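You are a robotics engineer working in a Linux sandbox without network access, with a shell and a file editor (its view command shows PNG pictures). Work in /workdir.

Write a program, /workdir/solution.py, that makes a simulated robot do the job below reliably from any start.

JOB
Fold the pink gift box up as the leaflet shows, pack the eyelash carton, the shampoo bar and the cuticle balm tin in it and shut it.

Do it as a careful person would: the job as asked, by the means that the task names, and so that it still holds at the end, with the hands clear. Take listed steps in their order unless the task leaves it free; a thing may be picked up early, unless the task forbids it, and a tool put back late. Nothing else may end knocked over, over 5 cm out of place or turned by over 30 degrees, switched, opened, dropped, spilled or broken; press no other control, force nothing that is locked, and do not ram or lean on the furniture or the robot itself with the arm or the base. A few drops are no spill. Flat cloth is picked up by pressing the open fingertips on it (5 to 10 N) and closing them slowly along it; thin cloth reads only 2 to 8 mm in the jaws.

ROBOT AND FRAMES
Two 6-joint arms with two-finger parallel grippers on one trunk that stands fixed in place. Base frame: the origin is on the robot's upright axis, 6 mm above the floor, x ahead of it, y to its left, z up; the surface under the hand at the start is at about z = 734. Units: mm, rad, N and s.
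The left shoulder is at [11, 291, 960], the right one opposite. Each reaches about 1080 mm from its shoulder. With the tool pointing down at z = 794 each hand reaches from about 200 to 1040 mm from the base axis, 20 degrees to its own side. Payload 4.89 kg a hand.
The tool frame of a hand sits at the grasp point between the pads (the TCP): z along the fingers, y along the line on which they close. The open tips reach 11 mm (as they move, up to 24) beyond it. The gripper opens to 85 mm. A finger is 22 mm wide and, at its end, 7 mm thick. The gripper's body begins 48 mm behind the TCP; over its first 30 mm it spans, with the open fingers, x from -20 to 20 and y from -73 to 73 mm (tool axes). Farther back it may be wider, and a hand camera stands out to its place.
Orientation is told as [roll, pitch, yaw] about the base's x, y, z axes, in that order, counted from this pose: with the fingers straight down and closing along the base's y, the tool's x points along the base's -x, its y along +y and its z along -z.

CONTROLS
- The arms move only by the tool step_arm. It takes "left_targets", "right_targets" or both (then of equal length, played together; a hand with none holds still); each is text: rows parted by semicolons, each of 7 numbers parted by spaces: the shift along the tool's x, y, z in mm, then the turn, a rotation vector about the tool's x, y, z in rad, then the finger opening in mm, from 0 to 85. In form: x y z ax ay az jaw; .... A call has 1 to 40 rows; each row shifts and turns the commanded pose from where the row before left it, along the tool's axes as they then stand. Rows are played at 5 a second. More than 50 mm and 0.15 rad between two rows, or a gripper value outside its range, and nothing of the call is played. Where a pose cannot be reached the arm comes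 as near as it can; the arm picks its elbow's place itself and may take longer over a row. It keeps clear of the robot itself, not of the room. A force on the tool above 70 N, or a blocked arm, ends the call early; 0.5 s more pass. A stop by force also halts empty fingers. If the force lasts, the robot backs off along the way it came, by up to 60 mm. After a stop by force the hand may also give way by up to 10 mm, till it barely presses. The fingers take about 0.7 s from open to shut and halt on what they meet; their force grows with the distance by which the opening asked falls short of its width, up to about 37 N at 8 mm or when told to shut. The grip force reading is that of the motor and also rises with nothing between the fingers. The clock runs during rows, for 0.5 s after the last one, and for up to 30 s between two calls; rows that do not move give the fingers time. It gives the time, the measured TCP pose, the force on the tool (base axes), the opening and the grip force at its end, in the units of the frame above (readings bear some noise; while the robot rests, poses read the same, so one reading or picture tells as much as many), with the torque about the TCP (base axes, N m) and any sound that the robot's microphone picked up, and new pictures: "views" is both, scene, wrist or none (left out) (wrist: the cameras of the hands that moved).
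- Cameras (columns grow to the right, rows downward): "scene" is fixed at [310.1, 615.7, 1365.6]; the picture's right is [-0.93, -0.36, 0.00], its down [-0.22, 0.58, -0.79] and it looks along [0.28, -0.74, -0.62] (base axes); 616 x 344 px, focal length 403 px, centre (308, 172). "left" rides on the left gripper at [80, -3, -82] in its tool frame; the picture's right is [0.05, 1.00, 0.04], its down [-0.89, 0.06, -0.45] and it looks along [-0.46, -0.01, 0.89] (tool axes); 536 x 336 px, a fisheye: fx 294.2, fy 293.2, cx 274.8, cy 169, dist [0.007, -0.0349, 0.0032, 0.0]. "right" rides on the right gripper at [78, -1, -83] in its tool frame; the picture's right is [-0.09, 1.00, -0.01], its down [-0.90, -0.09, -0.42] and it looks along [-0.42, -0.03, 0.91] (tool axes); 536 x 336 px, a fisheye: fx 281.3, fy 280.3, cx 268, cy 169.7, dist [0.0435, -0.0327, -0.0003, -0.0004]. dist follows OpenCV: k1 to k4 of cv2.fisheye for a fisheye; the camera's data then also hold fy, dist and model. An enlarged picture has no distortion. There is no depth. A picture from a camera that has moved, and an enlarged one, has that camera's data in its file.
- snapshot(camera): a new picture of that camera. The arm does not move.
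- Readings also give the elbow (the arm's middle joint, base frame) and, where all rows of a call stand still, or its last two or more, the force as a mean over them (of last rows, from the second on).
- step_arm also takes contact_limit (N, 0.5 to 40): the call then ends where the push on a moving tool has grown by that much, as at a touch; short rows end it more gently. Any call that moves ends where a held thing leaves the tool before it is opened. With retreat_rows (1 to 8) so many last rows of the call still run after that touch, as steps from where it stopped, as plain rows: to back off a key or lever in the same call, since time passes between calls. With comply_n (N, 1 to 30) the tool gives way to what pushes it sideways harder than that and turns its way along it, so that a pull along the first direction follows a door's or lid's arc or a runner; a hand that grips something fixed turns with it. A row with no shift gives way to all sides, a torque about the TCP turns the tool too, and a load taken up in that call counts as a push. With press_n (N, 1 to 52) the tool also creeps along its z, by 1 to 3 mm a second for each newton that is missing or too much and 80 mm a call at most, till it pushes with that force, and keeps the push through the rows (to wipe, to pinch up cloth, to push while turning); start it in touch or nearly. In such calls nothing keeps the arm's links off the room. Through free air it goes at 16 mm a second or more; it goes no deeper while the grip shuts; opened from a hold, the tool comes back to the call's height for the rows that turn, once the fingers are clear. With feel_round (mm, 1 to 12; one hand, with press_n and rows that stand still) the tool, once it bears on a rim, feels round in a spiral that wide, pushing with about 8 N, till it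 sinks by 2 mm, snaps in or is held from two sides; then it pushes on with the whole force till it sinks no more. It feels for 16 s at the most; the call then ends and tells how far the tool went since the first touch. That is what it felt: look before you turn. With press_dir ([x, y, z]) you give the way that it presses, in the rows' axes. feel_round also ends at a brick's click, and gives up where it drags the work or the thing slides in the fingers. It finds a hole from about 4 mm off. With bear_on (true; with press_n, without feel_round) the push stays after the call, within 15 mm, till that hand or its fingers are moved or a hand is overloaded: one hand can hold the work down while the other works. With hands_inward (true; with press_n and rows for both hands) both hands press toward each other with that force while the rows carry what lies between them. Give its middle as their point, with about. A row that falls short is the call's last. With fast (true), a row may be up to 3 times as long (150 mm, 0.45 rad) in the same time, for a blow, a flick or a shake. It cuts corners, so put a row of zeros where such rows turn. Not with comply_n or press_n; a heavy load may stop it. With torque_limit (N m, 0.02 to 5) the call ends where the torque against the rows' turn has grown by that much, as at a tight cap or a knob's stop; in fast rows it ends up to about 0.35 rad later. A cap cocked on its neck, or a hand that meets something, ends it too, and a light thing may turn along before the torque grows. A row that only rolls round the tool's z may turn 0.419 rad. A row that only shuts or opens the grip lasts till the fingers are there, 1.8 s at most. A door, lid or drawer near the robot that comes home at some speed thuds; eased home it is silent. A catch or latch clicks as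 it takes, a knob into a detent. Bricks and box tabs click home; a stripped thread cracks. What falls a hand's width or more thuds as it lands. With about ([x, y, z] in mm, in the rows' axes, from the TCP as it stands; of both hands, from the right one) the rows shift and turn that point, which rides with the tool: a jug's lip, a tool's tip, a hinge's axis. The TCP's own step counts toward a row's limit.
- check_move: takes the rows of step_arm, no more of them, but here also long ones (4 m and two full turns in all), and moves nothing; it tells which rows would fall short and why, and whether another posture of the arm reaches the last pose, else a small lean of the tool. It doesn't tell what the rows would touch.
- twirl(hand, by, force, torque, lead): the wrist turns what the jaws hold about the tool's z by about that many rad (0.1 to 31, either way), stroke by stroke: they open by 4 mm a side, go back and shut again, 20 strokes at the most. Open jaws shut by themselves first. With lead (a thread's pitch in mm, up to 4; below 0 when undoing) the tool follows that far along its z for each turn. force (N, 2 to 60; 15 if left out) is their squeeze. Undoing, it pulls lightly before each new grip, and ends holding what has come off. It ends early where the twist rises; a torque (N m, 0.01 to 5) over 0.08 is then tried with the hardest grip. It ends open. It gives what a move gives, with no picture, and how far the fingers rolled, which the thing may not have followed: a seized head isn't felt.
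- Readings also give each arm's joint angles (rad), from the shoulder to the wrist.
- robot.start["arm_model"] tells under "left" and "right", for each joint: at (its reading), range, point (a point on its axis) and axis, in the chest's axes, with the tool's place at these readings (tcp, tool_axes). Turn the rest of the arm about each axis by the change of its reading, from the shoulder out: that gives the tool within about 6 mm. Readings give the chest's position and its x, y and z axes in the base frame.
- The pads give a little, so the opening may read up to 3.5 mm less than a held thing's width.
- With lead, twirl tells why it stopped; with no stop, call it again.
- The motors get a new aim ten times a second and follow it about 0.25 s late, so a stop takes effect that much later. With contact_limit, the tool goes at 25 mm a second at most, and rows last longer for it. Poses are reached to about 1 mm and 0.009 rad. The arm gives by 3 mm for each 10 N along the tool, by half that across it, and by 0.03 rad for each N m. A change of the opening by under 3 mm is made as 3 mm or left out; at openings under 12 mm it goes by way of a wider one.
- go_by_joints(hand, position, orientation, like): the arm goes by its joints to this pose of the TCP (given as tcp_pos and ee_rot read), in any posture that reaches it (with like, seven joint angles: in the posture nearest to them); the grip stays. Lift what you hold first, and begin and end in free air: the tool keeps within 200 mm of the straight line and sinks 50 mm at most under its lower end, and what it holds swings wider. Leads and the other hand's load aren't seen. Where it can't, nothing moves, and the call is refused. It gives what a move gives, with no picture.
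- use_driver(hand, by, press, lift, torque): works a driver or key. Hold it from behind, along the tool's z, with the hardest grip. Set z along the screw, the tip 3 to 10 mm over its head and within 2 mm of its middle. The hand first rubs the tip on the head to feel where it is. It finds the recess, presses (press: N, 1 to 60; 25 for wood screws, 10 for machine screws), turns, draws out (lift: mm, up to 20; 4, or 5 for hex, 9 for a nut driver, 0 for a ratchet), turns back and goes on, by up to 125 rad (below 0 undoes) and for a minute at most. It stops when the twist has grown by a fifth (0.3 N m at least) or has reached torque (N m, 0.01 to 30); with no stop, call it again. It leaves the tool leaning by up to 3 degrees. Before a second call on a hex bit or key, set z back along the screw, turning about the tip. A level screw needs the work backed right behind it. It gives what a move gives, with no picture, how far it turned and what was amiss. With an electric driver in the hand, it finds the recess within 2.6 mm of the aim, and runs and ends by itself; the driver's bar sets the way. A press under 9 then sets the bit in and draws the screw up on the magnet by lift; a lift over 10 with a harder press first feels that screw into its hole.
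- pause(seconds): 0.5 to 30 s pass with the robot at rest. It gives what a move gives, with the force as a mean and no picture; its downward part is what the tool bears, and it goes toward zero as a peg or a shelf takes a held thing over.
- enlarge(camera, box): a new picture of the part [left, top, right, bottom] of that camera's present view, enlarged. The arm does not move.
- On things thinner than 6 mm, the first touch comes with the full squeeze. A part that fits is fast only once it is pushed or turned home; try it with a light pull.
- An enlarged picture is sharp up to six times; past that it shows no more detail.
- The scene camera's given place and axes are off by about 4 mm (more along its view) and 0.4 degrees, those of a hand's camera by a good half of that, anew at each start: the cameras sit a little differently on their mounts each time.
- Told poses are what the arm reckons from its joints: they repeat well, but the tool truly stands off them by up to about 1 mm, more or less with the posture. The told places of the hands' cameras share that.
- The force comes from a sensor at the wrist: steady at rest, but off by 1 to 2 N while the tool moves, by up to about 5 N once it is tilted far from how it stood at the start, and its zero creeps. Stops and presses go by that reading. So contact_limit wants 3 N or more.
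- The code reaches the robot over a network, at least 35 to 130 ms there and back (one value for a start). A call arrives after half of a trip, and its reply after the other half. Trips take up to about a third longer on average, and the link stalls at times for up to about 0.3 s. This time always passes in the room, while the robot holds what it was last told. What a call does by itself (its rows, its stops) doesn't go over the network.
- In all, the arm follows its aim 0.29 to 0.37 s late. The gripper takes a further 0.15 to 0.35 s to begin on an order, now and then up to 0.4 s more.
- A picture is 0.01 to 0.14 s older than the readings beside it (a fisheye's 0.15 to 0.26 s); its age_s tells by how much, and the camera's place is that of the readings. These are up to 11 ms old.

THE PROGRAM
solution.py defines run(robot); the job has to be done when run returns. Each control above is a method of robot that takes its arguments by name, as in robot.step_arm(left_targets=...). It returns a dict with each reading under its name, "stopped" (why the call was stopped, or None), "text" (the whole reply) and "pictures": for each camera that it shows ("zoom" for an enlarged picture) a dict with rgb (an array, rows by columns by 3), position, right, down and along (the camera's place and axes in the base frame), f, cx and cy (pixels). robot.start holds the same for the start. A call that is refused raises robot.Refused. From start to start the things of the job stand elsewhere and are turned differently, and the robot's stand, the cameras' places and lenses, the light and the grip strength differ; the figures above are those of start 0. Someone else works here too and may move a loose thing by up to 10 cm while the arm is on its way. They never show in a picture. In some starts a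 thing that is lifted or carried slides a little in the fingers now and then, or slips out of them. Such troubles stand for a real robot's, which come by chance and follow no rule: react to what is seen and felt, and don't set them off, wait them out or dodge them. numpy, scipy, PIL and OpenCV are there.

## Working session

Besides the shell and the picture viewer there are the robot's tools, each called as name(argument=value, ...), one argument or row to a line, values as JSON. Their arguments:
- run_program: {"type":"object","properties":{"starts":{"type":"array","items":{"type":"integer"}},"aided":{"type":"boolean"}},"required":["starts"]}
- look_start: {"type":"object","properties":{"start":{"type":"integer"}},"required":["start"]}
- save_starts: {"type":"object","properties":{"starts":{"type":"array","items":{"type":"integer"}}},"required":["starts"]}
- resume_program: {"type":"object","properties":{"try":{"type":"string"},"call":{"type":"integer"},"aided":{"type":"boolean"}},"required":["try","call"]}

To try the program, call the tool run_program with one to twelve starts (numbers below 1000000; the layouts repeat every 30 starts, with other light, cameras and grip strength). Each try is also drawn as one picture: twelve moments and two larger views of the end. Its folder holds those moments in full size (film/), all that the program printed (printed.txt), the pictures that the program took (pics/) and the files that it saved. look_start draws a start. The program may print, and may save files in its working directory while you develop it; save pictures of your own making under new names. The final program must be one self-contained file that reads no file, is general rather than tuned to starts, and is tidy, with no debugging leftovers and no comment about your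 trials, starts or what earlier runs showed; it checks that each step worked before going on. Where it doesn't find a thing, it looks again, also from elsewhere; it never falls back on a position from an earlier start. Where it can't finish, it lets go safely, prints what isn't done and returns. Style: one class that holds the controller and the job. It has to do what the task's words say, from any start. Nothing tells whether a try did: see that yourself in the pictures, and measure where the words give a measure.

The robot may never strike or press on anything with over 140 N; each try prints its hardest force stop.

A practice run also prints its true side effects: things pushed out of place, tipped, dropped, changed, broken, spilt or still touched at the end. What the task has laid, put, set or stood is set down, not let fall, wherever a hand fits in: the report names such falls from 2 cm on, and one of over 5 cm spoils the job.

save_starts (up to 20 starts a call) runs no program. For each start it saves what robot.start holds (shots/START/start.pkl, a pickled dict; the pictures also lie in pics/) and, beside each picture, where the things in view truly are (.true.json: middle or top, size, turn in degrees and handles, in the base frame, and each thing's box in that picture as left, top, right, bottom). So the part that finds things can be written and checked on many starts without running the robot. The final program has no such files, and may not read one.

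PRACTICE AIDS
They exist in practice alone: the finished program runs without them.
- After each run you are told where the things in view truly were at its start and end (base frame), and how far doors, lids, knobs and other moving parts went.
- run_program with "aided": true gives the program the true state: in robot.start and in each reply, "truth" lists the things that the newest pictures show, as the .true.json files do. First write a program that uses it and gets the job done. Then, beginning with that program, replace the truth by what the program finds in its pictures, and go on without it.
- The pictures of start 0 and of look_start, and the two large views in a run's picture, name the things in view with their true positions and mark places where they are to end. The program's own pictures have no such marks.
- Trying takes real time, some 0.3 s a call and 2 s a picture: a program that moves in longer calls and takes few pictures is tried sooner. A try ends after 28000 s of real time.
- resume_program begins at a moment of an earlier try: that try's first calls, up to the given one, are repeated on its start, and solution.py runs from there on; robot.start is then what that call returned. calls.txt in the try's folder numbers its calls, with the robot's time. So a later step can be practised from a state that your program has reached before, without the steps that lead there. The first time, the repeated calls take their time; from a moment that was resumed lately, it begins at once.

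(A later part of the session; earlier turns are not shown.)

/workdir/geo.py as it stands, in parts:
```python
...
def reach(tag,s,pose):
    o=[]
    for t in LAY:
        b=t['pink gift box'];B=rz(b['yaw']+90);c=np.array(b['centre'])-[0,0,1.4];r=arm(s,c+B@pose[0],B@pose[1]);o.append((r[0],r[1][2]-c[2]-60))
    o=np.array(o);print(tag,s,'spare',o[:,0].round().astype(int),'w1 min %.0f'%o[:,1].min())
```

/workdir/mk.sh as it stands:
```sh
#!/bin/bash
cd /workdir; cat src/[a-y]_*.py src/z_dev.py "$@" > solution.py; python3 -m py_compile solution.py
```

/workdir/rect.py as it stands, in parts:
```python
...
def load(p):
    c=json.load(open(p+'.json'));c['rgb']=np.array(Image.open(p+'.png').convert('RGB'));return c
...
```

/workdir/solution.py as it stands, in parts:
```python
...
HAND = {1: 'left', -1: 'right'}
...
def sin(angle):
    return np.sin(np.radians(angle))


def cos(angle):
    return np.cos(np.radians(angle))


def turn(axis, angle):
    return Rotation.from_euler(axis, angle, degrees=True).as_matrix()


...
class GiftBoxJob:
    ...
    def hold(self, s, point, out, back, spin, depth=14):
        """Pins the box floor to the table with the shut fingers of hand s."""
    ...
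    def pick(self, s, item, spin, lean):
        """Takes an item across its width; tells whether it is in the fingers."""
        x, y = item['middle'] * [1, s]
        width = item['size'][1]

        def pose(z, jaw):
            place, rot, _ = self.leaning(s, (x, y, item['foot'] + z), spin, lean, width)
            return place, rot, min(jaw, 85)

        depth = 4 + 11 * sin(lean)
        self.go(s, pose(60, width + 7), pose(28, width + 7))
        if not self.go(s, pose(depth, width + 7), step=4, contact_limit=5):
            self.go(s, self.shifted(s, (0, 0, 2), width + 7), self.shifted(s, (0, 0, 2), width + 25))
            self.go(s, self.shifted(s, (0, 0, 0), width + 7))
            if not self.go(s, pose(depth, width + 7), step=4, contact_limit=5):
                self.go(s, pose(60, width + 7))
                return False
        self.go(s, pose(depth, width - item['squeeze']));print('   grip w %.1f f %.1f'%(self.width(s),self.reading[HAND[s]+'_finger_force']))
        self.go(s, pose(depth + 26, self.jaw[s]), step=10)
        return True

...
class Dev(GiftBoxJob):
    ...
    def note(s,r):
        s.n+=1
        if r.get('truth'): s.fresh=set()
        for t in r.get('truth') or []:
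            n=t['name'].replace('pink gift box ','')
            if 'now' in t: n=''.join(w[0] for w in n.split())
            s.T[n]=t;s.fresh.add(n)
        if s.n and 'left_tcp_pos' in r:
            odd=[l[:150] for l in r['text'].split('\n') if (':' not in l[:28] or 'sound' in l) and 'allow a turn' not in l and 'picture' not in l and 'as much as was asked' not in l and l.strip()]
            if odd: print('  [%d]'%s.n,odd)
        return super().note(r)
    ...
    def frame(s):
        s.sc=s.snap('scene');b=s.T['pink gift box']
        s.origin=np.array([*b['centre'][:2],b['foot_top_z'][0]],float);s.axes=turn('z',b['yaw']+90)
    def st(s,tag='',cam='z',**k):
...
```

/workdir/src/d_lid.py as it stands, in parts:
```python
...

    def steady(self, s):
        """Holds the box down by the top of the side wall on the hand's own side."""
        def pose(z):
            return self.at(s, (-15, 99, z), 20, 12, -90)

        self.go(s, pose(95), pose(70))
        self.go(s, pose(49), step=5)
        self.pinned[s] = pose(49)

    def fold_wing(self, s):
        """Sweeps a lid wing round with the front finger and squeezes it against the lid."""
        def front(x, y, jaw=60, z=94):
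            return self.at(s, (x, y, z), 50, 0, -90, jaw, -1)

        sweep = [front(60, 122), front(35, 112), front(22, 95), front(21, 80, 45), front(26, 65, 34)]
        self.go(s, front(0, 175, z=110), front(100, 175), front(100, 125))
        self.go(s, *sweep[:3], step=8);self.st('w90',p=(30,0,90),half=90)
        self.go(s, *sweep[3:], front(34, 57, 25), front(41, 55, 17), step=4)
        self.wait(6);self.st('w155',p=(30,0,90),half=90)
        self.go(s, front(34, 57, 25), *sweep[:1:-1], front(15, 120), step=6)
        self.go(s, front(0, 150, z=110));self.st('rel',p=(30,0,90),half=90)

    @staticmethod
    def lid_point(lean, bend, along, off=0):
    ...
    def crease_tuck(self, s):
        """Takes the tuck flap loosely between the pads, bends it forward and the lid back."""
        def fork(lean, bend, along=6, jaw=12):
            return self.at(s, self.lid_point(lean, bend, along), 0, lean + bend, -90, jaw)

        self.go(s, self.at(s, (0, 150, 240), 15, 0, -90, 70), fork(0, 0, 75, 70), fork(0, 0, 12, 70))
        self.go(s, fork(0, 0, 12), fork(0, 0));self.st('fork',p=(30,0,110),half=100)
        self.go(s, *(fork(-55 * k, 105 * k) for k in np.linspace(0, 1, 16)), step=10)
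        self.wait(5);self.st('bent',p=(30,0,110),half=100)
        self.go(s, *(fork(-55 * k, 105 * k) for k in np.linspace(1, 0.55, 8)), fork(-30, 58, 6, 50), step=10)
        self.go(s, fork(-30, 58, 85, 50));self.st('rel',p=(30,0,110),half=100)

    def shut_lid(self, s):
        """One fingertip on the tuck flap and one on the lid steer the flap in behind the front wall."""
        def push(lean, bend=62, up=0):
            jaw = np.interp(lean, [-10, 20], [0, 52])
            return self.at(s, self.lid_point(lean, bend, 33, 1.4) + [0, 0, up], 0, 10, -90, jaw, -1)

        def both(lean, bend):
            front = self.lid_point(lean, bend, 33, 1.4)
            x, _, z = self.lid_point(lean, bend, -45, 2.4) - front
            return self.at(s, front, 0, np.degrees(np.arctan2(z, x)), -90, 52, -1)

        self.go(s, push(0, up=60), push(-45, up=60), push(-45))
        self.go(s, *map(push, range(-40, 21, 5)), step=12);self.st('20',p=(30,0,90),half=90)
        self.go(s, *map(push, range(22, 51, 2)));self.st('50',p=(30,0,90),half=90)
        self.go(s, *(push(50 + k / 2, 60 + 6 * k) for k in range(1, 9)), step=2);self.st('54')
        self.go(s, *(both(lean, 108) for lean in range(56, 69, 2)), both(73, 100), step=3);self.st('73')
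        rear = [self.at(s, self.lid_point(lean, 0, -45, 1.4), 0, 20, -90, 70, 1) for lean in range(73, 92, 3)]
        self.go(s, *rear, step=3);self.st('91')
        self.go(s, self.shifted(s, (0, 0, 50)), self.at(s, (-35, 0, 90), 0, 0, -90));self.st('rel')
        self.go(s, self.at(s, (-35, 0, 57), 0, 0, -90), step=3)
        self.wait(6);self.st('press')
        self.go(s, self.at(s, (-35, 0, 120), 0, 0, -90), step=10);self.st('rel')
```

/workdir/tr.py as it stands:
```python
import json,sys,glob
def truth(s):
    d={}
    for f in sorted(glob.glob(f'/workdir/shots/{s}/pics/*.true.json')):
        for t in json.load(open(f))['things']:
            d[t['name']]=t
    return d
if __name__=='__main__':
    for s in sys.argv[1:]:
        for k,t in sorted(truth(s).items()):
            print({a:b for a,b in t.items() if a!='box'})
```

```bash
cd /workdir && ls src bak bak/src_036 && python3 - <<'E'
import pickle,numpy as np
np.set_printoptions(suppress=True,precision=3)
s=pickle.load(open('shots/10/start.pkl','rb'))
print([k for k in s])
for h in('left','right'):
    m=s['arm_model'][h];print(h,{k:(v if k!='joints' else '') for k,v in m.items()})
    for j in m.get('joints',[]): print('  ',j)
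for i in range(20):
    s=pickle.load(open(f'shots/{i}/start.pkl','rb'));print(i,np.round(s['left_tcp_pos']),np.round(s['right_tcp_pos']),np.round(s['pictures']['scene']['position']),list(s['pictures']))
E
```

```text
bak:
src_036

bak/src_036:
a_base.py
c_fold.py
d_lid.py
e_pack.py
z_dev.py

src:
a_base.py
c_fold.py
d_lid.py
e_pack.py
z_dev.py
['stopped', 'text', 'clock', 'left_tcp_pos', 'left_ee_rot', 'left_contact_force', 'left_wrist_torque', 'left_gripper_width', 'left_finger_force', 'left_joint angles', 'left_elbow', 'right_tcp_pos', 'right_ee_rot', 'right_contact_force', 'right_wrist_torque', 'right_gripper_width', 'right_finger_force', 'right_joint angles', 'right_elbow', 'chest position', 'chest axes', 'pictures', 'arm_model']
left {'at': [0.19164, 0.32184, 0.0, 1.39714, 1.71985, 1.57097, 0.19076], 'range': [[-2.96706, 2.96706], [-1.65806, 1.95477], [0.0, 0.0], [0.03491, 2.86234], [-1.15192, 4.76475], [-2.96706, 2.96706], [-3.05433, 3.05433]], 'point': [[60.0, 420.0, 0.0], [33.7, 284.5, 0.0], [33.7, 284.5, 0.0], [190.6, 387.5, 403.2], [571.2, 313.7, 345.3], [547.1, 189.0, 345.3], [645.3, 170.0, 245.4]], 'axis': [[0.0, 0.0, -1.0], [0.1905, 0.9817, 0.0], [0.0, 0.0, 0.0], [0.1905, 0.9817, 0.0], [-0.1905, -0.9817, 0.0], [0.9817, -0.1905, 0.0009], [-0.001, -0.0001, 1.0]], 'slides': [False, False, False, False, False, False, False], 'tcp': [645.5, 170.0, 103.3], 'tool_axes': [[-1.0, 0.0009, -0.001], [0.0009, 1.0, 0.0001], [0.001, 0.0001, -1.0]]}
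right {'at': [-0.24557, 0.25901, 0.0, 1.59174, 1.85127, 1.56975, -0.24417], 'range': [[-2.96706, 2.96706], [-1.65806, 1.95477], [0.0, 0.0], [0.03491, 2.86234], [-1.15192, 4.76475], [-2.96706, 2.96706], [-3.05433, 3.05433]], 'point': [[60.0, -420.0, 0.0], [93.5, -286.1, 0.0], [93.5, -286.1, 0.0], [167.3, -439.7, 410.8], [532.7, -531.2, 302.5], [563.6, -408.0, 302.5], [660.7, -432.2, 202.6]], 'axis': [[0.0, 0.0, 1.0], [0.243, 0.97, 0.0], [0.0, 0.0, 0.0], [0.243, 0.97, 0.0], [-0.243, -0.97, 0.0], [-0.97, 0.243, -0.0006], [0.0009, 0.0009, -1.0]], 'slides': [False, False, False, False, False, False, False], 'tcp': [660.8, -432.1, 60.6], 'tool_axes': [[-1.0, 0.0013, -0.0009], [0.0013, 1.0, 0.0009], [0.0009, 0.0009, -1.0]]}
0 [ 554.   90. 1012.] [ 541. -487.  978.] [ 310.  616. 1366.] ['scene', 'right', 'left']
1 [592. 130. 990.] [ 588. -456. 1004.] [ 284.  547. 1384.] ['scene', 'right', 'left']
2 [ 576.  329. 1076.] [ 554.  -83. 1080.] [ 396.  803. 1338.] ['scene', 'right', 'left']
3 [ 618.  120. 1062.] [ 532. -331. 1043.] [ 325.  660. 1389.] ['scene', 'right', 'left']
4 [ 558.  265. 1042.] [ 534. -170.  992.] [ 456.  762. 1448.] ['scene', 'right', 'left']
5 [ 515.  220. 1018.] [ 622. -377. 1019.] [-180. 1007. 2009.] ['scene', 'right', 'left']
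6 [ 544.  137. 1049.] [ 574. -354. 1040.] [ 507.  797. 1777.] ['scene', 'right', 'left']
7 [ 557.   55. 1055.] [ 632. -488. 1012.] [ 609.  632. 1354.] ['scene', 'right', 'left']
8 [ 559.  -41. 1044.] [ 481. -615. 1046.] [ 737.  514. 1834.] ['scene', 'right', 'left']
9 [631.  37. 998.] [ 641. -481.  984.] [ 386.  778. 1798.] ['scene', 'right', 'left']
10 [ 646.  170. 1063.] [ 661. -432. 1020.] [ 832.  726. 1372.] ['scene', 'right', 'left']
11 [ 579.  462. 1064.] [ 556.  -75. 1072.] [ 515. -854. 1656.] ['scene', 'right', 'left']
12 [ 560.  -23. 1008.] [ 469. -584. 1040.] [ 748.  494. 1524.] ['scene', 'right', 'left']
13 [ 581.  527. 1051.] [ 560.  -33. 1030.] [  94. -606. 2219.] ['scene', 'right', 'left']
14 [498. 347. 992.] [ 607.  -52. 1002.] [ 372.  935. 1350.] ['scene', 'right', 'left']
15 [ 557.   66. 1075.] [ 593. -465. 1071.] [ 181. 1186. 1941.] ['scene', 'right', 'left']
16 [698. 207. 985.] [ 571. -361. 1021.] [ 254. -366. 1596.] ['scene', 'right', 'left']
17 [ 639.    1. 1012.] [ 522. -418. 1056.] [ 112.  540. 1404.] ['scene', 'right', 'left']
18 [ 536.  255. 1054.] [ 640. -326.  987.] [ 734.  735. 1599.] ['scene', 'right', 'left']
19 [ 652.  347. 1051.] [ 613. -180. 1063.] [ 175.  835. 1418.] ['scene', 'right', 'left']
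```

```bash
cd /workdir && cat > reach.py <<'E'
"""offline: record the poses of each stage in the box frame, report spare reach per layout"""
import numpy as np,importlib,sys,io,contextlib
from tr import truth
import solution as S
LAY=[truth(i)['pink gift box'] for i in range(20)]
def arm(s,p,R):
    base=np.array([60,s*420,960.]);w=p-R[:,2]*242-base;r=np.hypot(*w[:2]);a=np.arctan2(w[1],w[0])+s*np.arcsin(133/r)
    u=np.array([np.cos(a),np.sin(a),0]);n=np.array([-u[1],u[0],0]);ax=np.cross(R[:,2],n);ax/=np.linalg.norm(ax)
    w1=w-100*ax+s*133*n;d=np.linalg.norm(w1)
    j6=np.degrees(np.arctan2(np.cross(ax,-R[:,0])@-R[:,2],ax@-R[:,0]))
    return 817-d,w1+base,w+base,np.degrees(np.arcsin(R[:,2]@n)),j6
class Fake(S.GiftBoxJob):
    def __init__(s):
        s.origin=np.zeros(3);s.axes=np.eye(3);s.aim={h:(np.array([0,h*200,100.]),S.DOWN) for h in S.HAND};s.jaw={1:0,-1:0};s.zero={1:np.zeros(3),-1:np.zeros(3)};s.pinned={};s.log=[]
    def move(s,ways,*a,**k):
        for h,w in ways.items():
            for p in w: s.log.append((h,p));s.aim[h]=p[:2];s.jaw[h]=p[2]
        return True
    def wait(s,t):pass
    def st(s,*a,**k):pass
    def pose(s,h):return s.aim[h]
    def force(s,h):return np.zeros(3)
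def table(name,log):
    for h in (1,-1):
        P=[p for k,p in log if k==h]
        if not P: continue
        o=[]
        for b in LAY:
            B=S.turn('z',b['yaw']+90);c=np.array(b['centre'])-[0,0,1.4];r=[arm(h,c+B@p[0],B@p[1]) for p in P]
            o.append((min(x[0] for x in r),min(x[1][2] for x in r)-c[2]-60,max(abs(x[3]) for x in r),max(abs(x[4]) for x in r),np.argmin([x[0] for x in r])))
        o=np.array(o);bad=' '.join('%d:%d@%d/%d'%(i,v,o[i,4],len(P)) for i,v in enumerate(o[:,0]) if v<15)
        print('%-18s %s min %4d w1 %3d j5 %2d j6 %3d  %s'%(name,S.HAND[h][0],o[:,0].min(),o[:,1].min(),o[:,2].max(),o[:,3].max(),bad))
if __name__=='__main__':
    for n,a in [('fold_back_wall',()),('fold_front_wall',()),('fold_ear',(1,)),('fold_ear',(-1,)),('nudge_walls',()),('lift_side_edge',()),('raise_side',()),('roll_side',()),('seat_side',()),('swap',()),('steady',()),('fold_wing',()),('crease_tuck',()),('shut_lid',()),('push_aside',())]:
        for s in(1,-1):
            f=Fake()
            with contextlib.redirect_stdout(io.StringIO()): getattr(f,n)(s,*a)
            table(n[-12:]+str(a)[1:-2]+' '+S.HAND[s][0].upper(),f.log)
E
python3 reach.py
```

```text
ld_back_wall L     l min -239 w1 134 j5 31 j6 150  1:3@39/88 2:-89@70/88 6:-26@39/88 8:-169@39/88 12:-239@70/88 18:-66@39/88 19:-32@70/88
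ld_back_wall L     r min  126 w1  55 j5 38 j6  87  
ld_back_wall R     l min  122 w1  55 j5 44 j6 104  
ld_back_wall R     r min -250 w1 133 j5 34 j6 119  0:3@39/88 1:-76@39/88 2:7@0/88 4:-213@40/88 7:-80@39/88 10:-23@39/88 11:-45@0/88 14:-250@40/88 15:-7@39/88 16:-16@39/88 18:-92@0/88 19:-92@0/88
d_front_wall L     l min   46 w1 149 j5 24 j6 173  
d_front_wall L     r min   22 w1  76 j5 38 j6  80  
d_front_wall R     l min   26 w1  82 j5 37 j6  65  
d_front_wall R     r min    3 w1 145 j5 24 j6 115  2:3@44/71 13:3@44/71 19:14@42/71
fold_ear1 L        l min -168 w1  62 j5 51 j6  75  2:-30@0/10 12:-168@0/10
fold_ear1 R        r min  -82 w1  45 j5 51 j6  83  4:-48@0/10 14:-82@0/10
fold_ear-1 L       l min  -65 w1  82 j5 44 j6  83  12:-65@9/10
fold_ear-1 R       r min   46 w1  71 j5 44 j6  86  
nudge_walls L      l min -164 w1 100 j5 44 j6  82  2:-27@0/12 12:-164@0/12
nudge_walls R      r min  -77 w1  92 j5 44 j6  86  4:-43@0/12 14:-77@0/12
ft_side_edge L     l min   -4 w1 187 j5  4 j6  65  12:-4@38/39
ft_side_edge L     r min   52 w1 119 j5 28 j6 106  
ft_side_edge R     l min   64 w1 121 j5 28 j6 156  
ft_side_edge R     r min   23 w1 185 j5  4 j6  78  
raise_side L       l min  -38 w1 177 j5 26 j6  75  12:-38@1/31
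raise_side R       r min   28 w1 166 j5 25 j6  84  
roll_side L        l min  -25 w1 172 j5 32 j6  77  12:-25@0/22
roll_side R        r min   65 w1 169 j5 32 j6  83  
seat_side L        l min  117 w1 226 j5 12 j6  64  
seat_side R        r min   63 w1 225 j5 13 j6  83  
swap L             l min -107 w1 157 j5 44 j6 165  12:-107@3/4
swap L             r min   52 w1 154 j5 28 j6 117  
swap R             l min   12 w1 157 j5 28 j6 163  12:12@0/3
swap R             r min   16 w1 128 j5 44 j6 123  
steady L           l min   73 w1 194 j5 23 j6 161  
steady R           r min   90 w1 194 j5 22 j6 109  
fold_wing L        l min -213 w1 146 j5 49 j6 165  2:-77@1/16 8:1@2/16 12:-213@1/16 18:-17@1/16 19:6@1/16
fold_wing R        r min -113 w1 126 j5 49 j6 135  4:-80@1/16 7:10@1/16 14:-113@1/16
crease_tuck L      l min  -52 w1 158 j5 44 j6 155  8:-52@1/31 12:-43@0/31
crease_tuck R      r min -102 w1 158 j5 49 j6 113  2:-68@1/31 4:-64@1/31 11:-56@1/31 13:-54@1/31 14:-101@1/31 18:-91@1/31 19:-102@1/31
shut_lid L         l min  -62 w1 197 j5 22 j6 160  8:-62@1/58 12:-15@1/58
shut_lid R         r min -113 w1 197 j5 23 j6  94  2:-67@1/58 4:-75@1/58 11:-59@1/58 13:-52@0/58 14:-113@1/58 18:-95@1/58 19:-106@1/58
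push_aside L       l min   21 w1 214 j5  0 j6  61  
push_aside R       r min  -70 w1 214 j5  0 j6  80  2:-52@2/7 11:-17@2/7 13:-43@2/7 14:-23@2/7 18:-52@2/7 19:-70@2/7
```

```bash
cd /workdir
cat > src/a_base.py <<'E'
"""Folds the pink gift box, packs the three goods in it and shuts it.

The box frame has its origin on the table under the middle of the box floor, X toward
the lid, Y to the left and Z up. A hand, or a side of the box, is +1 (left) or -1 (right);
an end of the box is +1 (back) or -1 (front). Lengths are in mm and angles in degrees.
"""
import re

import cv2
import numpy as np
from scipy.spatial.transform import Rotation

HAND = {1: 'left', -1: 'right'}
DOWN = np.diag([-1.0, 1.0, -1.0])
CARD = 2.8


def sin(angle):
    return np.sin(np.radians(angle))


def cos(angle):
    return np.cos(np.radians(angle))


def bearing(x, y):
    return np.degrees(np.arctan2(y, x))


def wrapped(angle, period=360):
    return (angle + period / 2) % period - period / 2


def unit(vector):
    return vector / np.linalg.norm(vector, axis=-1, keepdims=True)


def turn(axis, angle):
    return Rotation.from_euler(axis, angle, degrees=True).as_matrix()


def tip_length(jaw):
    """How far the fingertips reach beyond the TCP at this opening."""
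    return 24 + 57.15 * (np.sqrt(1 - (sin(-5.9) + jaw / 114.3) ** 2) - cos(5.9))


def blank_panels():
    """The flat blank: {panel: (parent, a point of its crease, the crease's axis, convex outline)}."""
    def whole(half):
        return half + [(x, -y) for x, y in half[::-1]]

    panels = {'floor': (None, (0, 0), (0, 0), whole([(-54, 93.2), (54, 93.2)]))}
    for end in (1, -1):
        panels['wall', end] = ('floor', (54 * end, 0), (0, -end), whole([(54 * end, 90), (112.7 * end, 90)]))
    panels['lid'] = (('wall', 1), (113, 0), (0, -1), whole([(113, 82), (217.6, 82)]))
    panels['tuck'] = ('lid', (217.6, 0), (0, -1), whole([(217.6, 78), (252, 78), (265, 72), (271, 58)]))
    for s in HAND:
        def flap(parent, y, outline, end=1):
            return parent, (0, s * y), (s, 0), np.array(outline) * [end, s]

        for end in (1, -1):
            panels['ear', s, end] = flap(('wall', end), 90,
                                         [(57, 90), (57, 136), (61, 139.5), (95, 139.5), (109, 115), (110, 90)], end)
        panels['outer', s] = flap('floor', 93.2, [(-55.5, 93.2), (55.5, 93.2), (55.5, 152.3), (-55.5, 152.3)])
        panels['top', s] = flap(('outer', s), 152.3, [(-51.5, 152.3), (51.5, 152.3), (51.5, 159.2), (-51.5, 159.2)])
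        panels['inner', s] = flap(('top', s), 159.2, [(-51.5, 159.2), (51.5, 159.2), (48.5, 217), (-48.5, 217)])
        for end in (1, -1):
            panels['tab', s, end] = flap(('inner', s), 217, [(19, 217), (38, 217), (37, 220), (20, 220)], end)
        panels['wing', s] = flap('lid', 82, [(115, 82), (118, 93), (124, 104), (134, 115), (146, 124), (161, 133),
                                             (195, 133), (211, 82)])
    return panels


PANELS = blank_panels()


class GiftBoxJob:
    def __init__(self, robot):
        self.robot = robot
        self.reading = dict(robot.start)
        self.aim = {s: self.pose(s) for s in HAND}
        self.jaw = {s: float(np.clip(self.width(s), 0, 85)) for s in HAND}
        self.zero = {s: np.zeros(3) for s in HAND}
        self.pinned = {}
        self.way_out = {}
        self.known = dict.fromkeys([*PANELS, 'x', 'y', 'z', 'yaw'], 0.0)

    @property
    def origin(self):
        return np.array([self.known[key] for key in 'xyz'])

    @property
    def axes(self):
        return turn('z', self.known['yaw'])

    # ---- readings and poses ----

    def note(self, reply):
        self.reading.update(reply)
        return reply

    def pose(self, s):
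        rot = Rotation.from_euler('xyz', self.reading[HAND[s] + '_ee_rot']).as_matrix()
        return np.array(self.reading[HAND[s] + '_tcp_pos'], float), rot @ DOWN

    def width(self, s):
        return self.reading[HAND[s] + '_gripper_width']

    def force(self, s):
        """The force on a hand, in box axes."""
        return self.axes.T @ np.array(self.reading[HAND[s] + '_contact_force'], float)

    def to_base(self, s, point):
        """A point of the box frame, its Y counted toward side s, in the base frame."""
        return self.origin + self.axes @ (np.array(point, float) * [1, s, 1])

    def to_box(self, s, point):
        return self.axes.T @ (point - self.origin) * [1, s, 1]

    def tip(self, s, pad=0):
        """Where the fingertips are in the box frame, Y counted toward the hand's side."""
        place, rot = self.pose(s)
        return self.to_box(s, place + rot @ [0, s * pad * self.jaw[s] / 2, tip_length(self.jaw[s])])

    @staticmethod
    def shoulder(s):
        return np.array([60.0, 420.0 * s, 960.0])

    def posture(self, s, place, rot):
        """For a pose: how much farther the arm could stretch, and how far its last joint is rolled."""
        wrist = place - 242 * rot[:, 2] - self.shoulder(s)
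        swing = bearing(*wrist[:2]) + s * np.degrees(np.arcsin(min(1, 133 / np.hypot(*wrist[:2]))))
        across = np.array([-sin(swing), cos(swing), 0])
        link = unit(np.cross(rot[:, 2], across))
        spare = 817 - np.linalg.norm(wrist - 100 * link + 133 * s * across)
        return spare, bearing(link @ -rot[:, 0], link @ rot[:, 1])

    def reachable(self, s, point, rot, jaw=0, pad=0):
        """The pose with the fingertips at a point, leaned and rolled no more than the arm needs."""
        offset = np.array([0, s * pad * jaw / 2, tip_length(jaw)])
        for _ in range(70):
            spare, roll = self.posture(s, point - rot @ offset, rot)
            if spare < 8:
                axis = unit(np.cross((self.shoulder(s) - point + 266 * rot[:, 2]) * [1, 1, 0], rot[:, 2]))
                rot = Rotation.from_rotvec(axis * np.radians(0.5)).as_matrix() @ rot
            elif abs(roll) > 171:
                rot = rot @ turn('z', -np.sign(roll))
            else:
                break
        return point - rot @ offset, rot, jaw

    def at(self, s, point, out=0, back=0, spin=0, jaw=0, pad=0):
        """The pose of hand s with its fingertips at a point of the box frame.

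        Y and the angles are mirrored for the right hand. The wrist leans `out` to the hand's own
        side and `back` to the front of the box. At `spin` 0 the hand's camera is at the front, at
        -90 on the outside. `pad` (+1, -1) puts the edge of one pad at the point.
        """
        rot = self.axes @ turn('x', -s * out) @ turn('y', -back) @ turn('z', s * spin) @ DOWN
        return self.reachable(s, self.to_base(s, point), rot, jaw, pad)

    def shifted(self, s, shift, jaw=None):
        """The aim of a hand, shifted in the box frame (Y toward the hand's side)."""
        place, rot = self.aim[s]
        jaw = self.jaw[s] if jaw is None else jaw
        return self.reachable(s, place + rot[:, 2] * tip_length(jaw) + self.to_base(s, shift) - self.origin, rot, jaw)

    # ---- motion ----

    def wait(self, seconds):
        self.note(self.robot.pause(seconds=seconds))

    def go(self, s, *poses, step=35, **options):
        """Moves a hand through (place, rot, jaw) poses; tells whether it got to the last one."""
        self.pinned.pop(s, None)
        rows, (was, was_rot) = [], self.aim[s]
        for place, rot, jaw in poses:
            twist = Rotation.from_matrix(was_rot.T @ rot).as_rotvec()
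            count = int(np.ceil(max(1, np.linalg.norm(place - was) / step, np.linalg.norm(twist) / 0.14) - 1e-6))
            for share in np.arange(1, count + 1) / count:
                rows.append((was + (place - was) * share, was_rot @ Rotation.from_rotvec(twist * share).as_matrix(), jaw))
            was, was_rot = place, rot
        for first in range(0, len(rows), 40):
            reply = self.play(s, rows[first:first + 40], **options)
            if reply['stopped'] and -s in self.pinned:
                self.play(-s, [self.pinned[-s]])
            if reply['stopped'] and 'left the tool' not in reply['stopped']:
                return False
            if reply['stopped'] or 'short by' in reply['text']:
                row = re.search(r'row (\d+)', reply['stopped'] or reply['text'])
                rest = rows[first + (int(row.group(1)) if row else 40):]
                return self.go(s, *rest, step=step, **options) if rest else True
        return True

    def play(self, s, rows, **options):
        """One call of step_arm through poses that lie a row apart."""
        lines = []
        for place, rot, jaw in rows:
            was, was_rot = self.aim[s]
            numbers = [*was_rot.T @ (place - was), *Rotation.from_matrix(was_rot.T @ rot).as_rotvec(), jaw]
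            lines.append(' '.join('%.5f' % number for number in numbers))
            self.aim[s], self.jaw[s] = (place, rot), jaw
        reply = self.note(self.robot.step_arm(**{HAND[s] + '_targets': ';'.join(lines)}, **options))
        if reply['stopped']:
            self.aim = {hand: self.pose(hand) for hand in HAND}
        elif 'short by' in reply['text']:
            self.aim[s] = self.pose(s)
        return reply

    def stand_aside(self, s):
        """Lets go of the box and waits on the hand's own side of it."""
        self.go(s, *self.way_out.pop(s, []), self.at(s, (-40, 200, 130), 25, 10, -45))

    def press(self, s, way, pressed):
        """Comes down along a way and keeps bearing on the box."""
        self.go(s, *way)
        self.way_out[s] = way[::-1]
        self.go(s, pressed, step=5)
        self.pinned[s] = pressed

    def hold_floor(self, s, x=3, y=25, out=28, back=7, spin=-90, depth=14):
        """Pins the box floor to the table with the shut fingers."""
        def pose(x, y, z):
            return self.at(s, (x, y, z), out, back, spin)

        touch = CARD + np.abs(pose(x, y, 0)[1][2, :2]) @ [11, 4.7]
        self.go(s, *self.way_out.pop(s, [])[:2])
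        self.press(s, [pose(min(x, -15), y + 35, 110), pose(x, y, 30), pose(x, y, touch + 10)], pose(x, y, touch - depth))

    def hold_rim(self, s):
        """Holds the box down by the top of the side wall on the hand's own side."""
        def pose(y, z):
            return self.at(s, (-15, y, z), 20, 12, -90)

        self.press(s, [pose(125, 110), pose(99, 85), pose(99, 70)], pose(99, 49))
E
cat > src/b_see.py <<'E'

    # ---- seeing ----

    def picture(self, s):
        """A picture without distortion from a hand's camera, once the hand has come to rest."""
        self.wait(0.5)
        picture = dict(self.note(self.robot.enlarge(camera=HAND[s], box=[100, 0, 436, 336]))['pictures']['zoom'])
        picture['hand'] = s
        return picture

    def look_at(self, s, target, heading, slant, distance):
        """A picture of a point (base frame), looking along a heading and by `slant` off the vertical."""
        easiest = bearing(*(target - self.shoulder(s))[:2])
        heading = easiest + np.clip(wrapped(heading - easiest), -140, 140)
        for _ in range(60):
            rot = turn('z', heading) @ turn('y', 17 - slant) @ DOWN
            eye = target - distance * (turn('z', heading) @ [sin(slant), 0, -cos(slant)])
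            place = eye - rot @ [79, 0, -82]
            if self.posture(s, place, rot)[0] > 25:
                break
            heading += np.clip(easiest - heading, -3, 3)
            slant += 0.3
        self.go(s, (place, rot, 85))
        return self.picture(s)

    def look_at_box(self, s, azimuth):
        """A picture of the box from the front (azimuth 0) round to the hand's own side (90)."""
        return self.look_at(s, self.to_base(s, (10, 20, 65)), self.known['yaw'] - s * azimuth, 45, 370)
E
cat > src/c_fold.py <<'E'

    # ---- folding ----

    def feel_table(self, s, pose_at, pad):
        """The height to aim at for the fingertip to bear lightly on the table under pose_at(z)."""
        self.go(s, pose_at(10))
        self.zero[s] = self.force(s)
        self.go(s, pose_at(-8), step=2, contact_limit=4)
        return self.tip(s, pad)[2] - 2

    def bear_on_edge(self, s, pose_at, outward, past, push):
        """Sets a pad against a flap's edge; gives how far past it pose_at(past) has to aim."""
        self.go(s, pose_at(-4), pose_at(past), step=3)
        for _ in range(3):
            missing = push - (self.force(s) - self.zero[s]) @ outward
            if missing < 1:
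                break
            past += min(missing / 1.5, 3)
            self.go(s, pose_at(past))
        return past

    def lift_back_wall(self, s):
        """Rubs the lid up off the table by a wing's edge, then pulls the back wall up by it."""
        def edge(past, z, a=0):
            radius = 93.3 - past
            return self.at(s, (113 + radius * cos(a), 97 - 0.15 * past, z + radius * sin(a)), 0, 0.8 * a - 5, -73, 50, 1)

        def fork(a, away=0):
            radius = np.interp(a, [0, 30, 60], [143, 135, 130]) + away
            return self.at(s, (54 + radius * cos(a), 100, max(6, radius * sin(a))), 8,
                           np.interp(a, [20, 60], [-8, -20]), -80, 85, 1)

        self.go(s, self.at(s, (130, 130, 130), 0, 5, -73, 50), edge(-10, 40))
        table = self.feel_table(s, lambda z: edge(-10, z), 1)
        past = self.bear_on_edge(s, lambda past: edge(past, table), [1, 0, 0], 7, 10.5)
        self.go(s, *(edge(past, table, a) for a in [*range(1, 10), *range(10, 51, 2)]));self.st('50')
        self.go(s, edge(-12, table, 50), fork(20, 28), fork(0, 16), step=20)
        self.go(s, *map(fork, range(0, 126, 5)), step=12);self.st('125')
        self.go(s, fork(110, 5), fork(100, 45), self.at(s, (60, 200, 180), 8, -5, -80, 85, 1), step=20)

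    def crease_back_wall(self, s):
        """Bends the wall far over and waits, so that it springs back to upright."""
        def push(a):
            return self.at(s, (59 + 50 * cos(a), 35, 5 + 50 * sin(a)), 30, -10, -90)

        self.go(s, self.at(s, (60, 210, 130), 10, 10, -90), self.at(s, (165, 170, 70), 10, 0, -90),
                self.at(s, (165, 35, 50), 30, -10, -90))
        self.go(s, *map(push, range(80, 141, 10)), push(152), step=12)
        self.wait(6);self.st('145')
        self.go(s, *map(push, range(130, 79, -10)), self.at(s, (140, 35, 60), 30, -10, -90), step=15)
        self.go(s, self.at(s, (140, 200, 110), 15, 0, -90))
        self.stand_aside(s)

    def lift_front_wall(self, s):
        def edge(past, z, a=0):
            return self.at(s, (-54 - 58.4 * cos(a) - 1.4 * sin(a) + past, 25, z + 58.4 * sin(a)), 0, 5, -90, 50, -1)

        self.go(s, self.at(s, (-110, 100, 150), 0, 5, -90, 50), edge(-10, 60))
        table = self.feel_table(s, lambda z: edge(-10, z), -1)
        past = self.bear_on_edge(s, lambda past: edge(past, table), [-1, 0, 0], 10, 14)
        self.go(s, *(edge(past, table, a) for a in [*range(1, 20), *range(20, 50, 2)]));self.st('48')
        self.go(s, edge(-12, 45), edge(-12, 80), step=15)

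    def crease_front_wall(self, s):
        def push(a):
            return self.at(s, (-65 - 48 * cos(a), 55, 2 + 48 * sin(a)), 25)

        self.go(s, self.at(s, (-135, 55, 80), 25), self.at(s, (-135, 55, 7), 25), step=20)
        self.go(s, *map(push, range(10, 141, 10)), push(154), step=10)
        self.wait(6);self.st('145')
        self.go(s, *map(push, range(120, 49, -10)), self.at(s, (-110, 55, 40), 25), self.at(s, (-110, 100, 110), 25))

    def fold_ear(self, s, end):
        """Folds an ear in, far enough for it to spring back to square."""
        def pose(x, y, z, out, back):
            return self.at(s, (end * x, y, z), out if end > 0 else 35, back if end > 0 else 0)

        self.go(s, pose(10, 175, 60, 35, 10), pose(88, 168, 25, 35, 10), pose(92, 125, 18, 48, 10))
        self.go(s, pose(66, 127, 18, 51, 10), pose(48, 124, 18, 51, 10), pose(33, 113, 16, 51, 10),
                pose(25, 96, 14, 45, 10), pose(24, 58, 14, 45, 15), step=8)
        self.wait(6);self.st('ear')
        self.go(s, pose(24, 110, 14, 45, 10), pose(10, 160, 30, 35, 10), step=15)

    def nudge_walls(self, s):
        """Pushes the back and front walls upright: only then does a side wall close over their ears."""
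        for end in (1, -1):
            def pose(x, y, out=45):
                return self.at(s, (end * x, y, 35), out if end > 0 else 25)

            self.go(s, pose(10, 175, 30), pose(88, 170, 30), pose(88, 75))
            self.go(s, pose(65.5, 75), pose(80, 75), step=5)
            self.go(s, pose(88, 75), pose(88, 170, 30))
        self.st('nudged')

    def lift_side_edge(self, s):
        def edge(past, z, a=0):
            return self.at(s, (0, 159.2 + (57.8 - past) * cos(a), z + (57.8 - past) * sin(a)), 5, 0, 0, 50, 1)

        self.go(s, edge(-10, 50))
        table = self.feel_table(s, lambda z: edge(-10, z), 1)
        past = self.bear_on_edge(s, lambda past: edge(past, table), [0, s, 0], 7, 11)
        self.go(s, *(edge(past, table, a) for a in [*range(1, 10), *range(10, 52, 2)]));self.st('60')
        self.go(s, edge(-15, 55), step=15)

    def raise_side(self, s):
        def fork(a, away=0):
            radius = np.interp(a, [0, 30, 60], [118, 111, 106]) + away
            return self.at(s, (0, 93.2 + radius * cos(a), max(4, radius * sin(a))), 20, min(0.4 * a, 18), 0, 50, 1)

        self.go(s, fork(20, 30), fork(0, 18), step=20)
        self.go(s, *map(fork, range(0, 106, 5)), step=10);self.st('105')
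        self.go(s, *map(fork, range(100, 49, -10)), fork(50, 50), step=20)

    def roll_side(self, s):
        """Rolls the inner wall over the ears and squeezes it till its tabs drop into the slots.

        The fingertip keeps sliding away from the wall's top, so that both creases there bend.
        """
        def inner(y, z, out=0, jaw=56):
            return self.at(s, (0, y, z), out, 14, 0, jaw, -1)

        self.go(s, inner(205, 140, 15, 0), inner(215, 100, 20, 0), inner(200, 60, 28, 0))
        self.go(s, inner(160, 62, 28, 0), inner(130, 75, 22, 0), inner(110, 80, 15, 0), inner(90, 80, 10, 20),
                inner(78, 78, 5, 50), inner(70, 72), step=8)
        self.go(s, inner(64, 63), inner(60, 52), inner(59, 41), step=5)
        self.go(s, inner(62, 29), inner(68, 20, 0, 44), step=5);self.st('44')
        for jaw, z in ((25, 18), (14, 17), (6, 16)):
            self.go(s, inner(90 - jaw / 2, z, 0, jaw))
        self.go(s, inner(90, 16, 0, 0), inner(90, 4, 0, 0), step=4);self.st('drag')
        self.go(s, inner(90, 12, 0, 0), inner(75, 14, 0, 30), inner(75, 14, 0, 30))
        self.go(s, inner(75, 85, 0, 30))

    def seat_side(self, s):
        """Presses a locked side wall home."""
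        def pose(z):
            return self.at(s, (0, 87, z), 0, 14)

        self.go(s, pose(85))
        self.go(s, pose(70), pose(52), step=4)
        self.go(s, pose(85), self.at(s, (-30, 130, 120), 10, 14))
E
python3 - <<'E'
s=open('src/d_lid.py').read()
a=s.index("    def steady");b=s.index("    @staticmethod")
s=s[:a]+'''    def fold_wing(self, s):
        """Sweeps a lid wing round with the front finger and squeezes it against the lid."""
        def front(x, y, jaw=30, out=50, back=0):
            return self.at(s, (x, y, 94), out, back, -90, jaw, -1)

        self.go(s, front(0, 170, 30, 30, 10), front(92, 165, 30, 30, 10), front(92, 125, 30, 40, 5))
        self.go(s, front(62, 122, 30, 45), front(40, 113, 50), front(24, 97, 55), step=8);self.st('w90')
        self.go(s, front(21, 80, 45), front(26, 65, 34), front(34, 57, 25), front(40, 55, 17), step=4)
        self.wait(6);self.st('w155')
        self.go(s, front(34, 57, 25), front(26, 65, 34), front(21, 80, 45), front(18, 120, 50), step=6)
        self.go(s, front(-10, 165, 50, 30, 10))

'''+s[b:]
s=s.replace("self.go(s, self.at(s, (0, 150, 240), 15, 0, -90, 70), fork(0, 0, 75, 70), fork(0, 0, 12, 70))",
 "self.go(s, self.at(s, (0, 170, 200), 10, 5, -90, 70), self.at(s, (45, 130, 195), 5, 0, -90, 70),\n                fork(5, 0, 25, 70))")
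s=s.replace("self.go(s, fork(-30, 58, 85, 50));","self.go(s, fork(-30, 58, 75, 50), self.at(s, (0, 100, 220), 10, 20, -90, 50));")
s=s.replace("self.go(s, push(0, up=60), push(-45, up=60), push(-45))","self.go(s, push(10, up=45), push(-42, up=48), push(-45))")
open('src/d_lid.py','w').write(s)
E
cat > src/e_pack.py <<'E'

    # ---- packing ----

    def gripping(self, s, point, heading, width, jaw):
        """The pose that has a thing of this width at the fingertips, the wrist leaning to its camera."""
        place, rot, _ = self.reachable(s, point, turn('z', heading) @ turn('y', -15) @ DOWN, width)
        return place, rot, float(np.clip(jaw, 0, 85))

    def pick(self, s, item, squeeze):
        """Takes an item across its width; tells whether it is in the fingers."""
        middle, width = np.array([item['x'], item['y'], self.known['z']]), item['width']

        def pose(z, jaw):
            return self.gripping(s, middle + [0, 0, z], item['heading'], width, jaw)

        self.go(s, pose(60, width + 8), pose(35, width + 8))
        for _ in range(2):
            self.go(s, pose(-3, width + 8), step=3, contact_limit=4)
            foot = self.tip(s)[2]
            if foot < 12.5:
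                break
            self.go(s, pose(foot + 2, width + 8), pose(foot + 2, width + 26))
            self.go(s, pose(foot + 2, width + 8))
        else:
            self.go(s, pose(60, width + 8))
            return False
        self.go(s, pose(foot + 4, width + 8))
        self.go(s, pose(foot + 4, width - squeeze));print('   foot %.1f grip w %.1f f %.1f'%(foot,self.width(s),self.reading[HAND[s]+'_finger_force']))
        self.go(s, pose(40, self.jaw[s]), step=10)
        return True

    def put(self, s, y, spin, support):
        """Carries the held item to the box and sets it down; the fingers pass the rim at (0, y)."""
        width, jaw = self.width(s), self.jaw[s]

        def pose(*point):
            return self.gripping(s, self.to_base(s, point), self.known['yaw'] + s * spin, width, jaw)

        slope = self.to_box(s, self.origin + pose(0, y, support)[1][:, 2])
        x, y, z = np.array([0, y, 60]) + slope * (support + 6 - 60) / slope[2]
        self.go(s, self.shifted(s, (0, max(0, 210 - self.tip(s)[1]), 0)), pose(-10, 210, 40), pose(-10, 180, 80),
                pose(-20, 130, 80), pose(-20, y, 80), pose(0, y, 72), step=25)
        self.go(s, pose(x, y, z + 12), step=10)
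        self.go(s, pose(x, y, z - 5), step=3, contact_limit=5);self.st('down')
        self.go(s, self.shifted(s, (0, 0, 0), width + 6))
        self.go(s, self.shifted(s, -slope * 30), step=10)
        return x, y

    def push_aside(self, s, x, y):
        """Slides the shampoo bar toward the side wall, where open fingers could not set it."""
        def pose(y, z):
            return self.at(s, (x, y, z), 0, 10)

        self.go(s, pose(y, 36), pose(y, 36))
        self.go(s, pose(y - 48, 36), pose(y - 48, 9), step=12)
        self.go(s, pose(0, 9), step=6)
        self.go(s, pose(-8, 9), pose(-8, 36))
E
cat > src/f_job.py <<'E'

    # ---- the job ----

    def fold_up(self):
        s = self.lead = max(HAND, key=lambda h: -np.linalg.norm(self.to_base(h, (210, 130, 0)) - self.shoulder(h)))
        self.stand_aside(s)
        self.hold_floor(-s, -35, 60, 30, 35, -15)
        self.inspect(s, {})
        self.lift_back_wall(s)
        self.crease_back_wall(s)
        self.hold_floor(-s, 25, 0, 38, 5, 0, 17)
        self.inspect(s, {('wall', 1): 82, 'lid': 10})
        self.lift_front_wall(s)
        self.inspect(s, {('wall', -1): 20})
        self.crease_front_wall(s)
        self.inspect(s, {('wall', -1): 85})
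        for side in (s, -s):
            self.fold_ear(side, 1)
            self.fold_ear(side, -1)
            self.inspect(side, {('ear', side, 1): 88, ('ear', side, -1): 88})
            if side == s:
                self.swap(s, self.hold_floor)
        self.nudge_walls(-s)
        for side in (-s, s):
            self.lift_side_edge(side)
            self.raise_side(side)
            self.inspect(side, {('outer', side): 48, ('inner', side): 15})
            self.roll_side(side)
            self.seat_side(side)
            self.inspect(side, {('outer', side): 90, ('top', side): 90, ('inner', side): 90})
            self.swap(side, self.hold_floor if side != s else self.hold_rim)
        for side in (-s, s):
            self.fold_wing(side)
            self.inspect(side, {('wing', side): 93})
            if side != s:
                self.swap(side, self.hold_rim)
        self.crease_tuck(s)
        self.inspect(s, {'lid': -27, 'tuck': 55})

    def swap(self, s, hold):
        """Hand s takes over the holding, and the other hand sees where the box is now."""
        if s not in self.pinned:
            self.stand_aside(s)
            self.stand_aside(-s)
            hold(s)
            self.inspect(-s, {})

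    def pack(self):
        s = -1
        self.swap(-s, self.hold_rim)
        for name, squeeze, y, spin, support in (('shampoo bar', 8, 15, 0, CARD), ('cuticle balm tin', 8, -25, -38, CARD),
                                                ('eyelash carton', 3, 0, -90, 21)):
            item = self.find_item(s, name)
            if not self.pick(s, item, squeeze):
                raise RuntimeError(name)
            x, y = self.put(s, y, spin, support)
            if name == 'shampoo bar':
                self.push_aside(s, x, y)
            self.go(s, self.shifted(s, (-10, 0, 50)), self.shifted(s, (-40, 0, 70)), self.shifted(s, (-40, 150, 80)))
            self.inspect(s, {})

    def shut(self):
        s = self.lead
        self.swap(-s, self.hold_rim)
        self.shut_lid(s)
        self.stand_aside(s)
        self.stand_aside(-s)
        self.inspect(s, {'lid': 90, 'tuck': 90})
E
cat > src/z_dev.py <<'E'


import pickle
np.set_printoptions(suppress=True,precision=1,linewidth=220)
I=lambda v:'('+','.join('%d'%round(x) for x in v)+')'
KEY={'fw':('wall',-1),'bw':('wall',1),'l':'lid','tf':'tuck'}
for _c,_s in(('l',1),('r',-1)):
    KEY.update({_c+'fe':('ear',_s,-1),_c+'be':('ear',_s,1),_c+'ow':('outer',_s),_c+'wt':('top',_s),_c+'iw':('inner',_s),_c+'lw':('wing',_s)})
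AB={v:k for k,v in KEY.items()}
class Log(GiftBoxJob):
    """records truth beside each picture; changes nothing"""
    quiet=False
    def __init__(s,robot):
        s.T={};s.n=0;s.fresh=set();s.old={};s.line='';super().__init__(robot);s.n=-1;s.note(robot.start)
    def note(s,r):
        s.n+=1
        if r.get('truth'): s.fresh=set()
        for t in r.get('truth') or []:
            n=t['name'].replace('pink gift box ','')
            if 'now' in t: n=''.join(w[0] for w in n.split())
            s.T[n]=t;s.fresh.add(n)
        if s.n and 'left_tcp_pos' in r:
            odd=[l[:130] for l in r['text'].split('\n') if (':' not in l[:28] or 'sound' in l) and 'allow a turn' not in l and 'picture' not in l and 'as much as was asked' not in l and l.strip()]
            if odd: print('  [%d]'%s.n,odd)
        return super().note(r)
    def picture(s,h):
        p=super().picture(h)
        pickle.dump(dict(p,rgb=cv2.imencode('.png',p['rgb'])[1],truth=dict(s.T),fresh=s.fresh,known=dict(s.known),tag=getattr(s,'tag','')),open('v%03d.pkl'%s.n,'wb'))
        return p
    def changes(s):
        new={n:t['now'] for n,t in sorted(s.T.items()) if 'now' in t and abs(t['now']-s.old.get(n,0))>1.5};s.old.update(new)
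        return ' '.join('%s=%.0f'%q for q in new.items())
    def st(s,tag='',**k):
        if s.quiet: return
        for c in ['scene']+[HAND[h] for h in HAND if h not in s.pinned][:1]: s.note(s.robot.snapshot(camera=c))
        d=s.to_box(1,np.array(s.T['pink gift box']['centre']))[:2]
        print('<%s %s%s>'%(tag,s.changes(),' box'+I(d) if abs(d).max()>3 else ''),end=' ')
class Dev(Log):
    def frame(s):
        b=s.T['pink gift box'];s.known.update(x=b['centre'][0],y=b['centre'][1],yaw=b['yaw']+90)
        if not s.known['z']: s.known['z']=(b['foot_top_z'][0]+b['foot_top_z'][1]+b['centre'][2])/3-1.4
        s.known.update({KEY[n]:t['now'] for n,t in s.T.items() if n in KEY})
    def find_blank(s):
        s.frame();s.tag='blank'
        for h in(1,-1):
            tg=s.to_base(h,(50,0,0));e=bearing(*(tg-s.shoulder(h))[:2])
            for a,sl in((-60,40),(0,25),(60,40)): s.look_at(h,tg,e-h*a,sl,400)
            s.stand_aside(h)
    def inspect(s,h,expect):
        s.tag=expect
        for az in(25,75): s.look_at_box(h,az)
        s.frame();print('[%d]'%s.n,s.changes())
        bad=[k for k,v in expect.items() if abs(s.known[k]-v)>20]
        if bad: raise RuntimeError(bad)
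    def find_item(s,h,name):
        s.tag=name;s.stand_aside(h);tg=np.array(s.T[name]['centre']);e=bearing(*(tg-s.shoulder(h))[:2])
        for a in(-55,55): s.look_at(h,tg,e+a,35,330)
        t=s.T[name];hd=e+wrapped(t['yaw']-e,180)*('tin' not in name)
        s.look_at(h,np.array(t['centre']),hd,40,200);t=s.T[name];hd=e+wrapped(t['yaw']-e,180)*('tin' not in name)
        return dict(x=t['centre'][0],y=t['centre'][1],width=t['size'][1],heading=hd)
    def goods(s):
        for n in('shampoo bar','cuticle balm tin','eyelash carton'): t=s.T[n];print(n,I(s.to_box(1,np.array(t['centre']))),int(wrapped(t['yaw']-s.known['yaw'],180)),t['tilt'],end='; ')
    def resume(s):
        s.note(s.robot.snapshot(camera='scene'));s.frame()
        for h in HAND:
            if s.jaw[h]<2: s.jaw[h]=0
            if s.force(h)[2]>15:
                s.way_out[h]=[s.shifted(h,(0,0,25)),s.shifted(h,(-18,35,105))]
                s.aim[h]=(s.aim[h][0]-[0,0,s.force(h)[2]/2.2],s.aim[h][1]);s.pinned[h]=(*s.aim[h],s.jaw[h])
E
cat > t_full.py <<'E'
def run(robot):
    d=Dev(robot)
    try: d.find_blank();d.fold_up();d.pack();d.goods();d.shut()
    except RuntimeError as e: print('FAILED',e)
E
./mk.sh t_full.py
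cat > reach.py <<'E'
"""offline: play the whole job on a fake robot for each layout; report the auto-lean per stage and rows out of reach"""
import numpy as np,sys,io,contextlib,pickle,inspect
from tr import truth
import solution as S
from scipy.spatial.transform import Rotation
SKIP={'go','play','at','reachable','shifted','pose','edge','fork','push','inner','front','both','gripping','<genexpr>','<lambda>','<listcomp>','feel_table','bear_on_edge','press','stage','carry'}
def stage():
    f=sys._getframe(1)
    while f.f_code.co_name in SKIP: f=f.f_back
    return f.f_code.co_name
class Fake(S.Dev):
    quiet=True
    def __init__(s,i):
        class R: start=pickle.load(open(f'shots/{i}/start.pkl','rb'))
        R.start['truth']=list(truth(i).values());super().__init__(R);s.tilt={};s.short={};s.rows=0
    def reachable(s,h,p,rot,*a):
        r=super().reachable(h,p,rot,*a);k=stage()+S.HAND[h][0].upper();s.tilt[k]=max(s.tilt.get(k,0),np.degrees(Rotation.from_matrix(rot.T@r[1]).magnitude()));return r
    def play(s,h,rows,**k):
        for p,R,j in rows:
            sp,ro=s.posture(h,p,R);s.rows+=1
            if sp<2 or abs(ro)>174: s.short[stage()+S.HAND[h][0].upper()]=(int(sp),int(ro))
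        s.aim[h]=rows[-1][:2];s.jaw[h]=rows[-1][2];return dict(stopped=None,text='')
    def wait(s,t):pass
    def picture(s,h):pass
    def pose(s,h):return s.aim[h] if hasattr(s,'aim') else super().pose(h)
    def force(s,h):return np.zeros(3)
    def inspect(s,h,e):
        for az in(25,75): s.look_at_box(h,az)
if __name__=='__main__':
    for i in range(20):
        f=Fake(i)
        if i==0: print([(np.round(f.posture(h,*f.aim[h])[1]),np.degrees(f.reading[S.HAND[h]+'_joint angles'][6]).round()) for h in(1,-1)],f.posture(1,f.aim[1][0],f.aim[1][1]@S.turn('z',10))[1])
        with contextlib.redirect_stdout(io.StringIO()): f.find_blank();f.fold_up();f.pack();f.shut()
        print(i,S.HAND[f.lead][0],f.rows,' '.join('%s:%d'%q for q in f.tilt.items() if q[1]>3),f.short or '')
E
python3 reach.py
```

```text
[(np.float64(-21.0), np.float64(21.0)), (np.float64(-24.0), np.float64(-24.0))] -10.768847319271162
0 l 2056  
1 l 2053  
2 r 1960 crease_tuckR:12 putR:5 push_asideR:13 shut_lidR:14 
3 r 1959  
4 l 2060 nudge_wallsR:7 fold_wingR:6 
5 r 1967  
6 r 1946  
7 l 2082  
8 r 1965  
9 l 2048  
10 l 2030  
11 l 2033  
12 r 1921 fold_earL:20 nudge_wallsL:26 raise_sideL:9 fold_wingL:26 
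13 l 2068 putR:3 push_asideR:11 
14 l 2032 fold_earR:6 nudge_wallsR:14 fold_wingR:14 
15 l 2058  
16 l 2045  
17 l 2037  
18 l 2041 lift_back_wallL:3 crease_back_wallL:5 push_asideR:9 
19 l 2032 putR:7 push_asideR:15 
```

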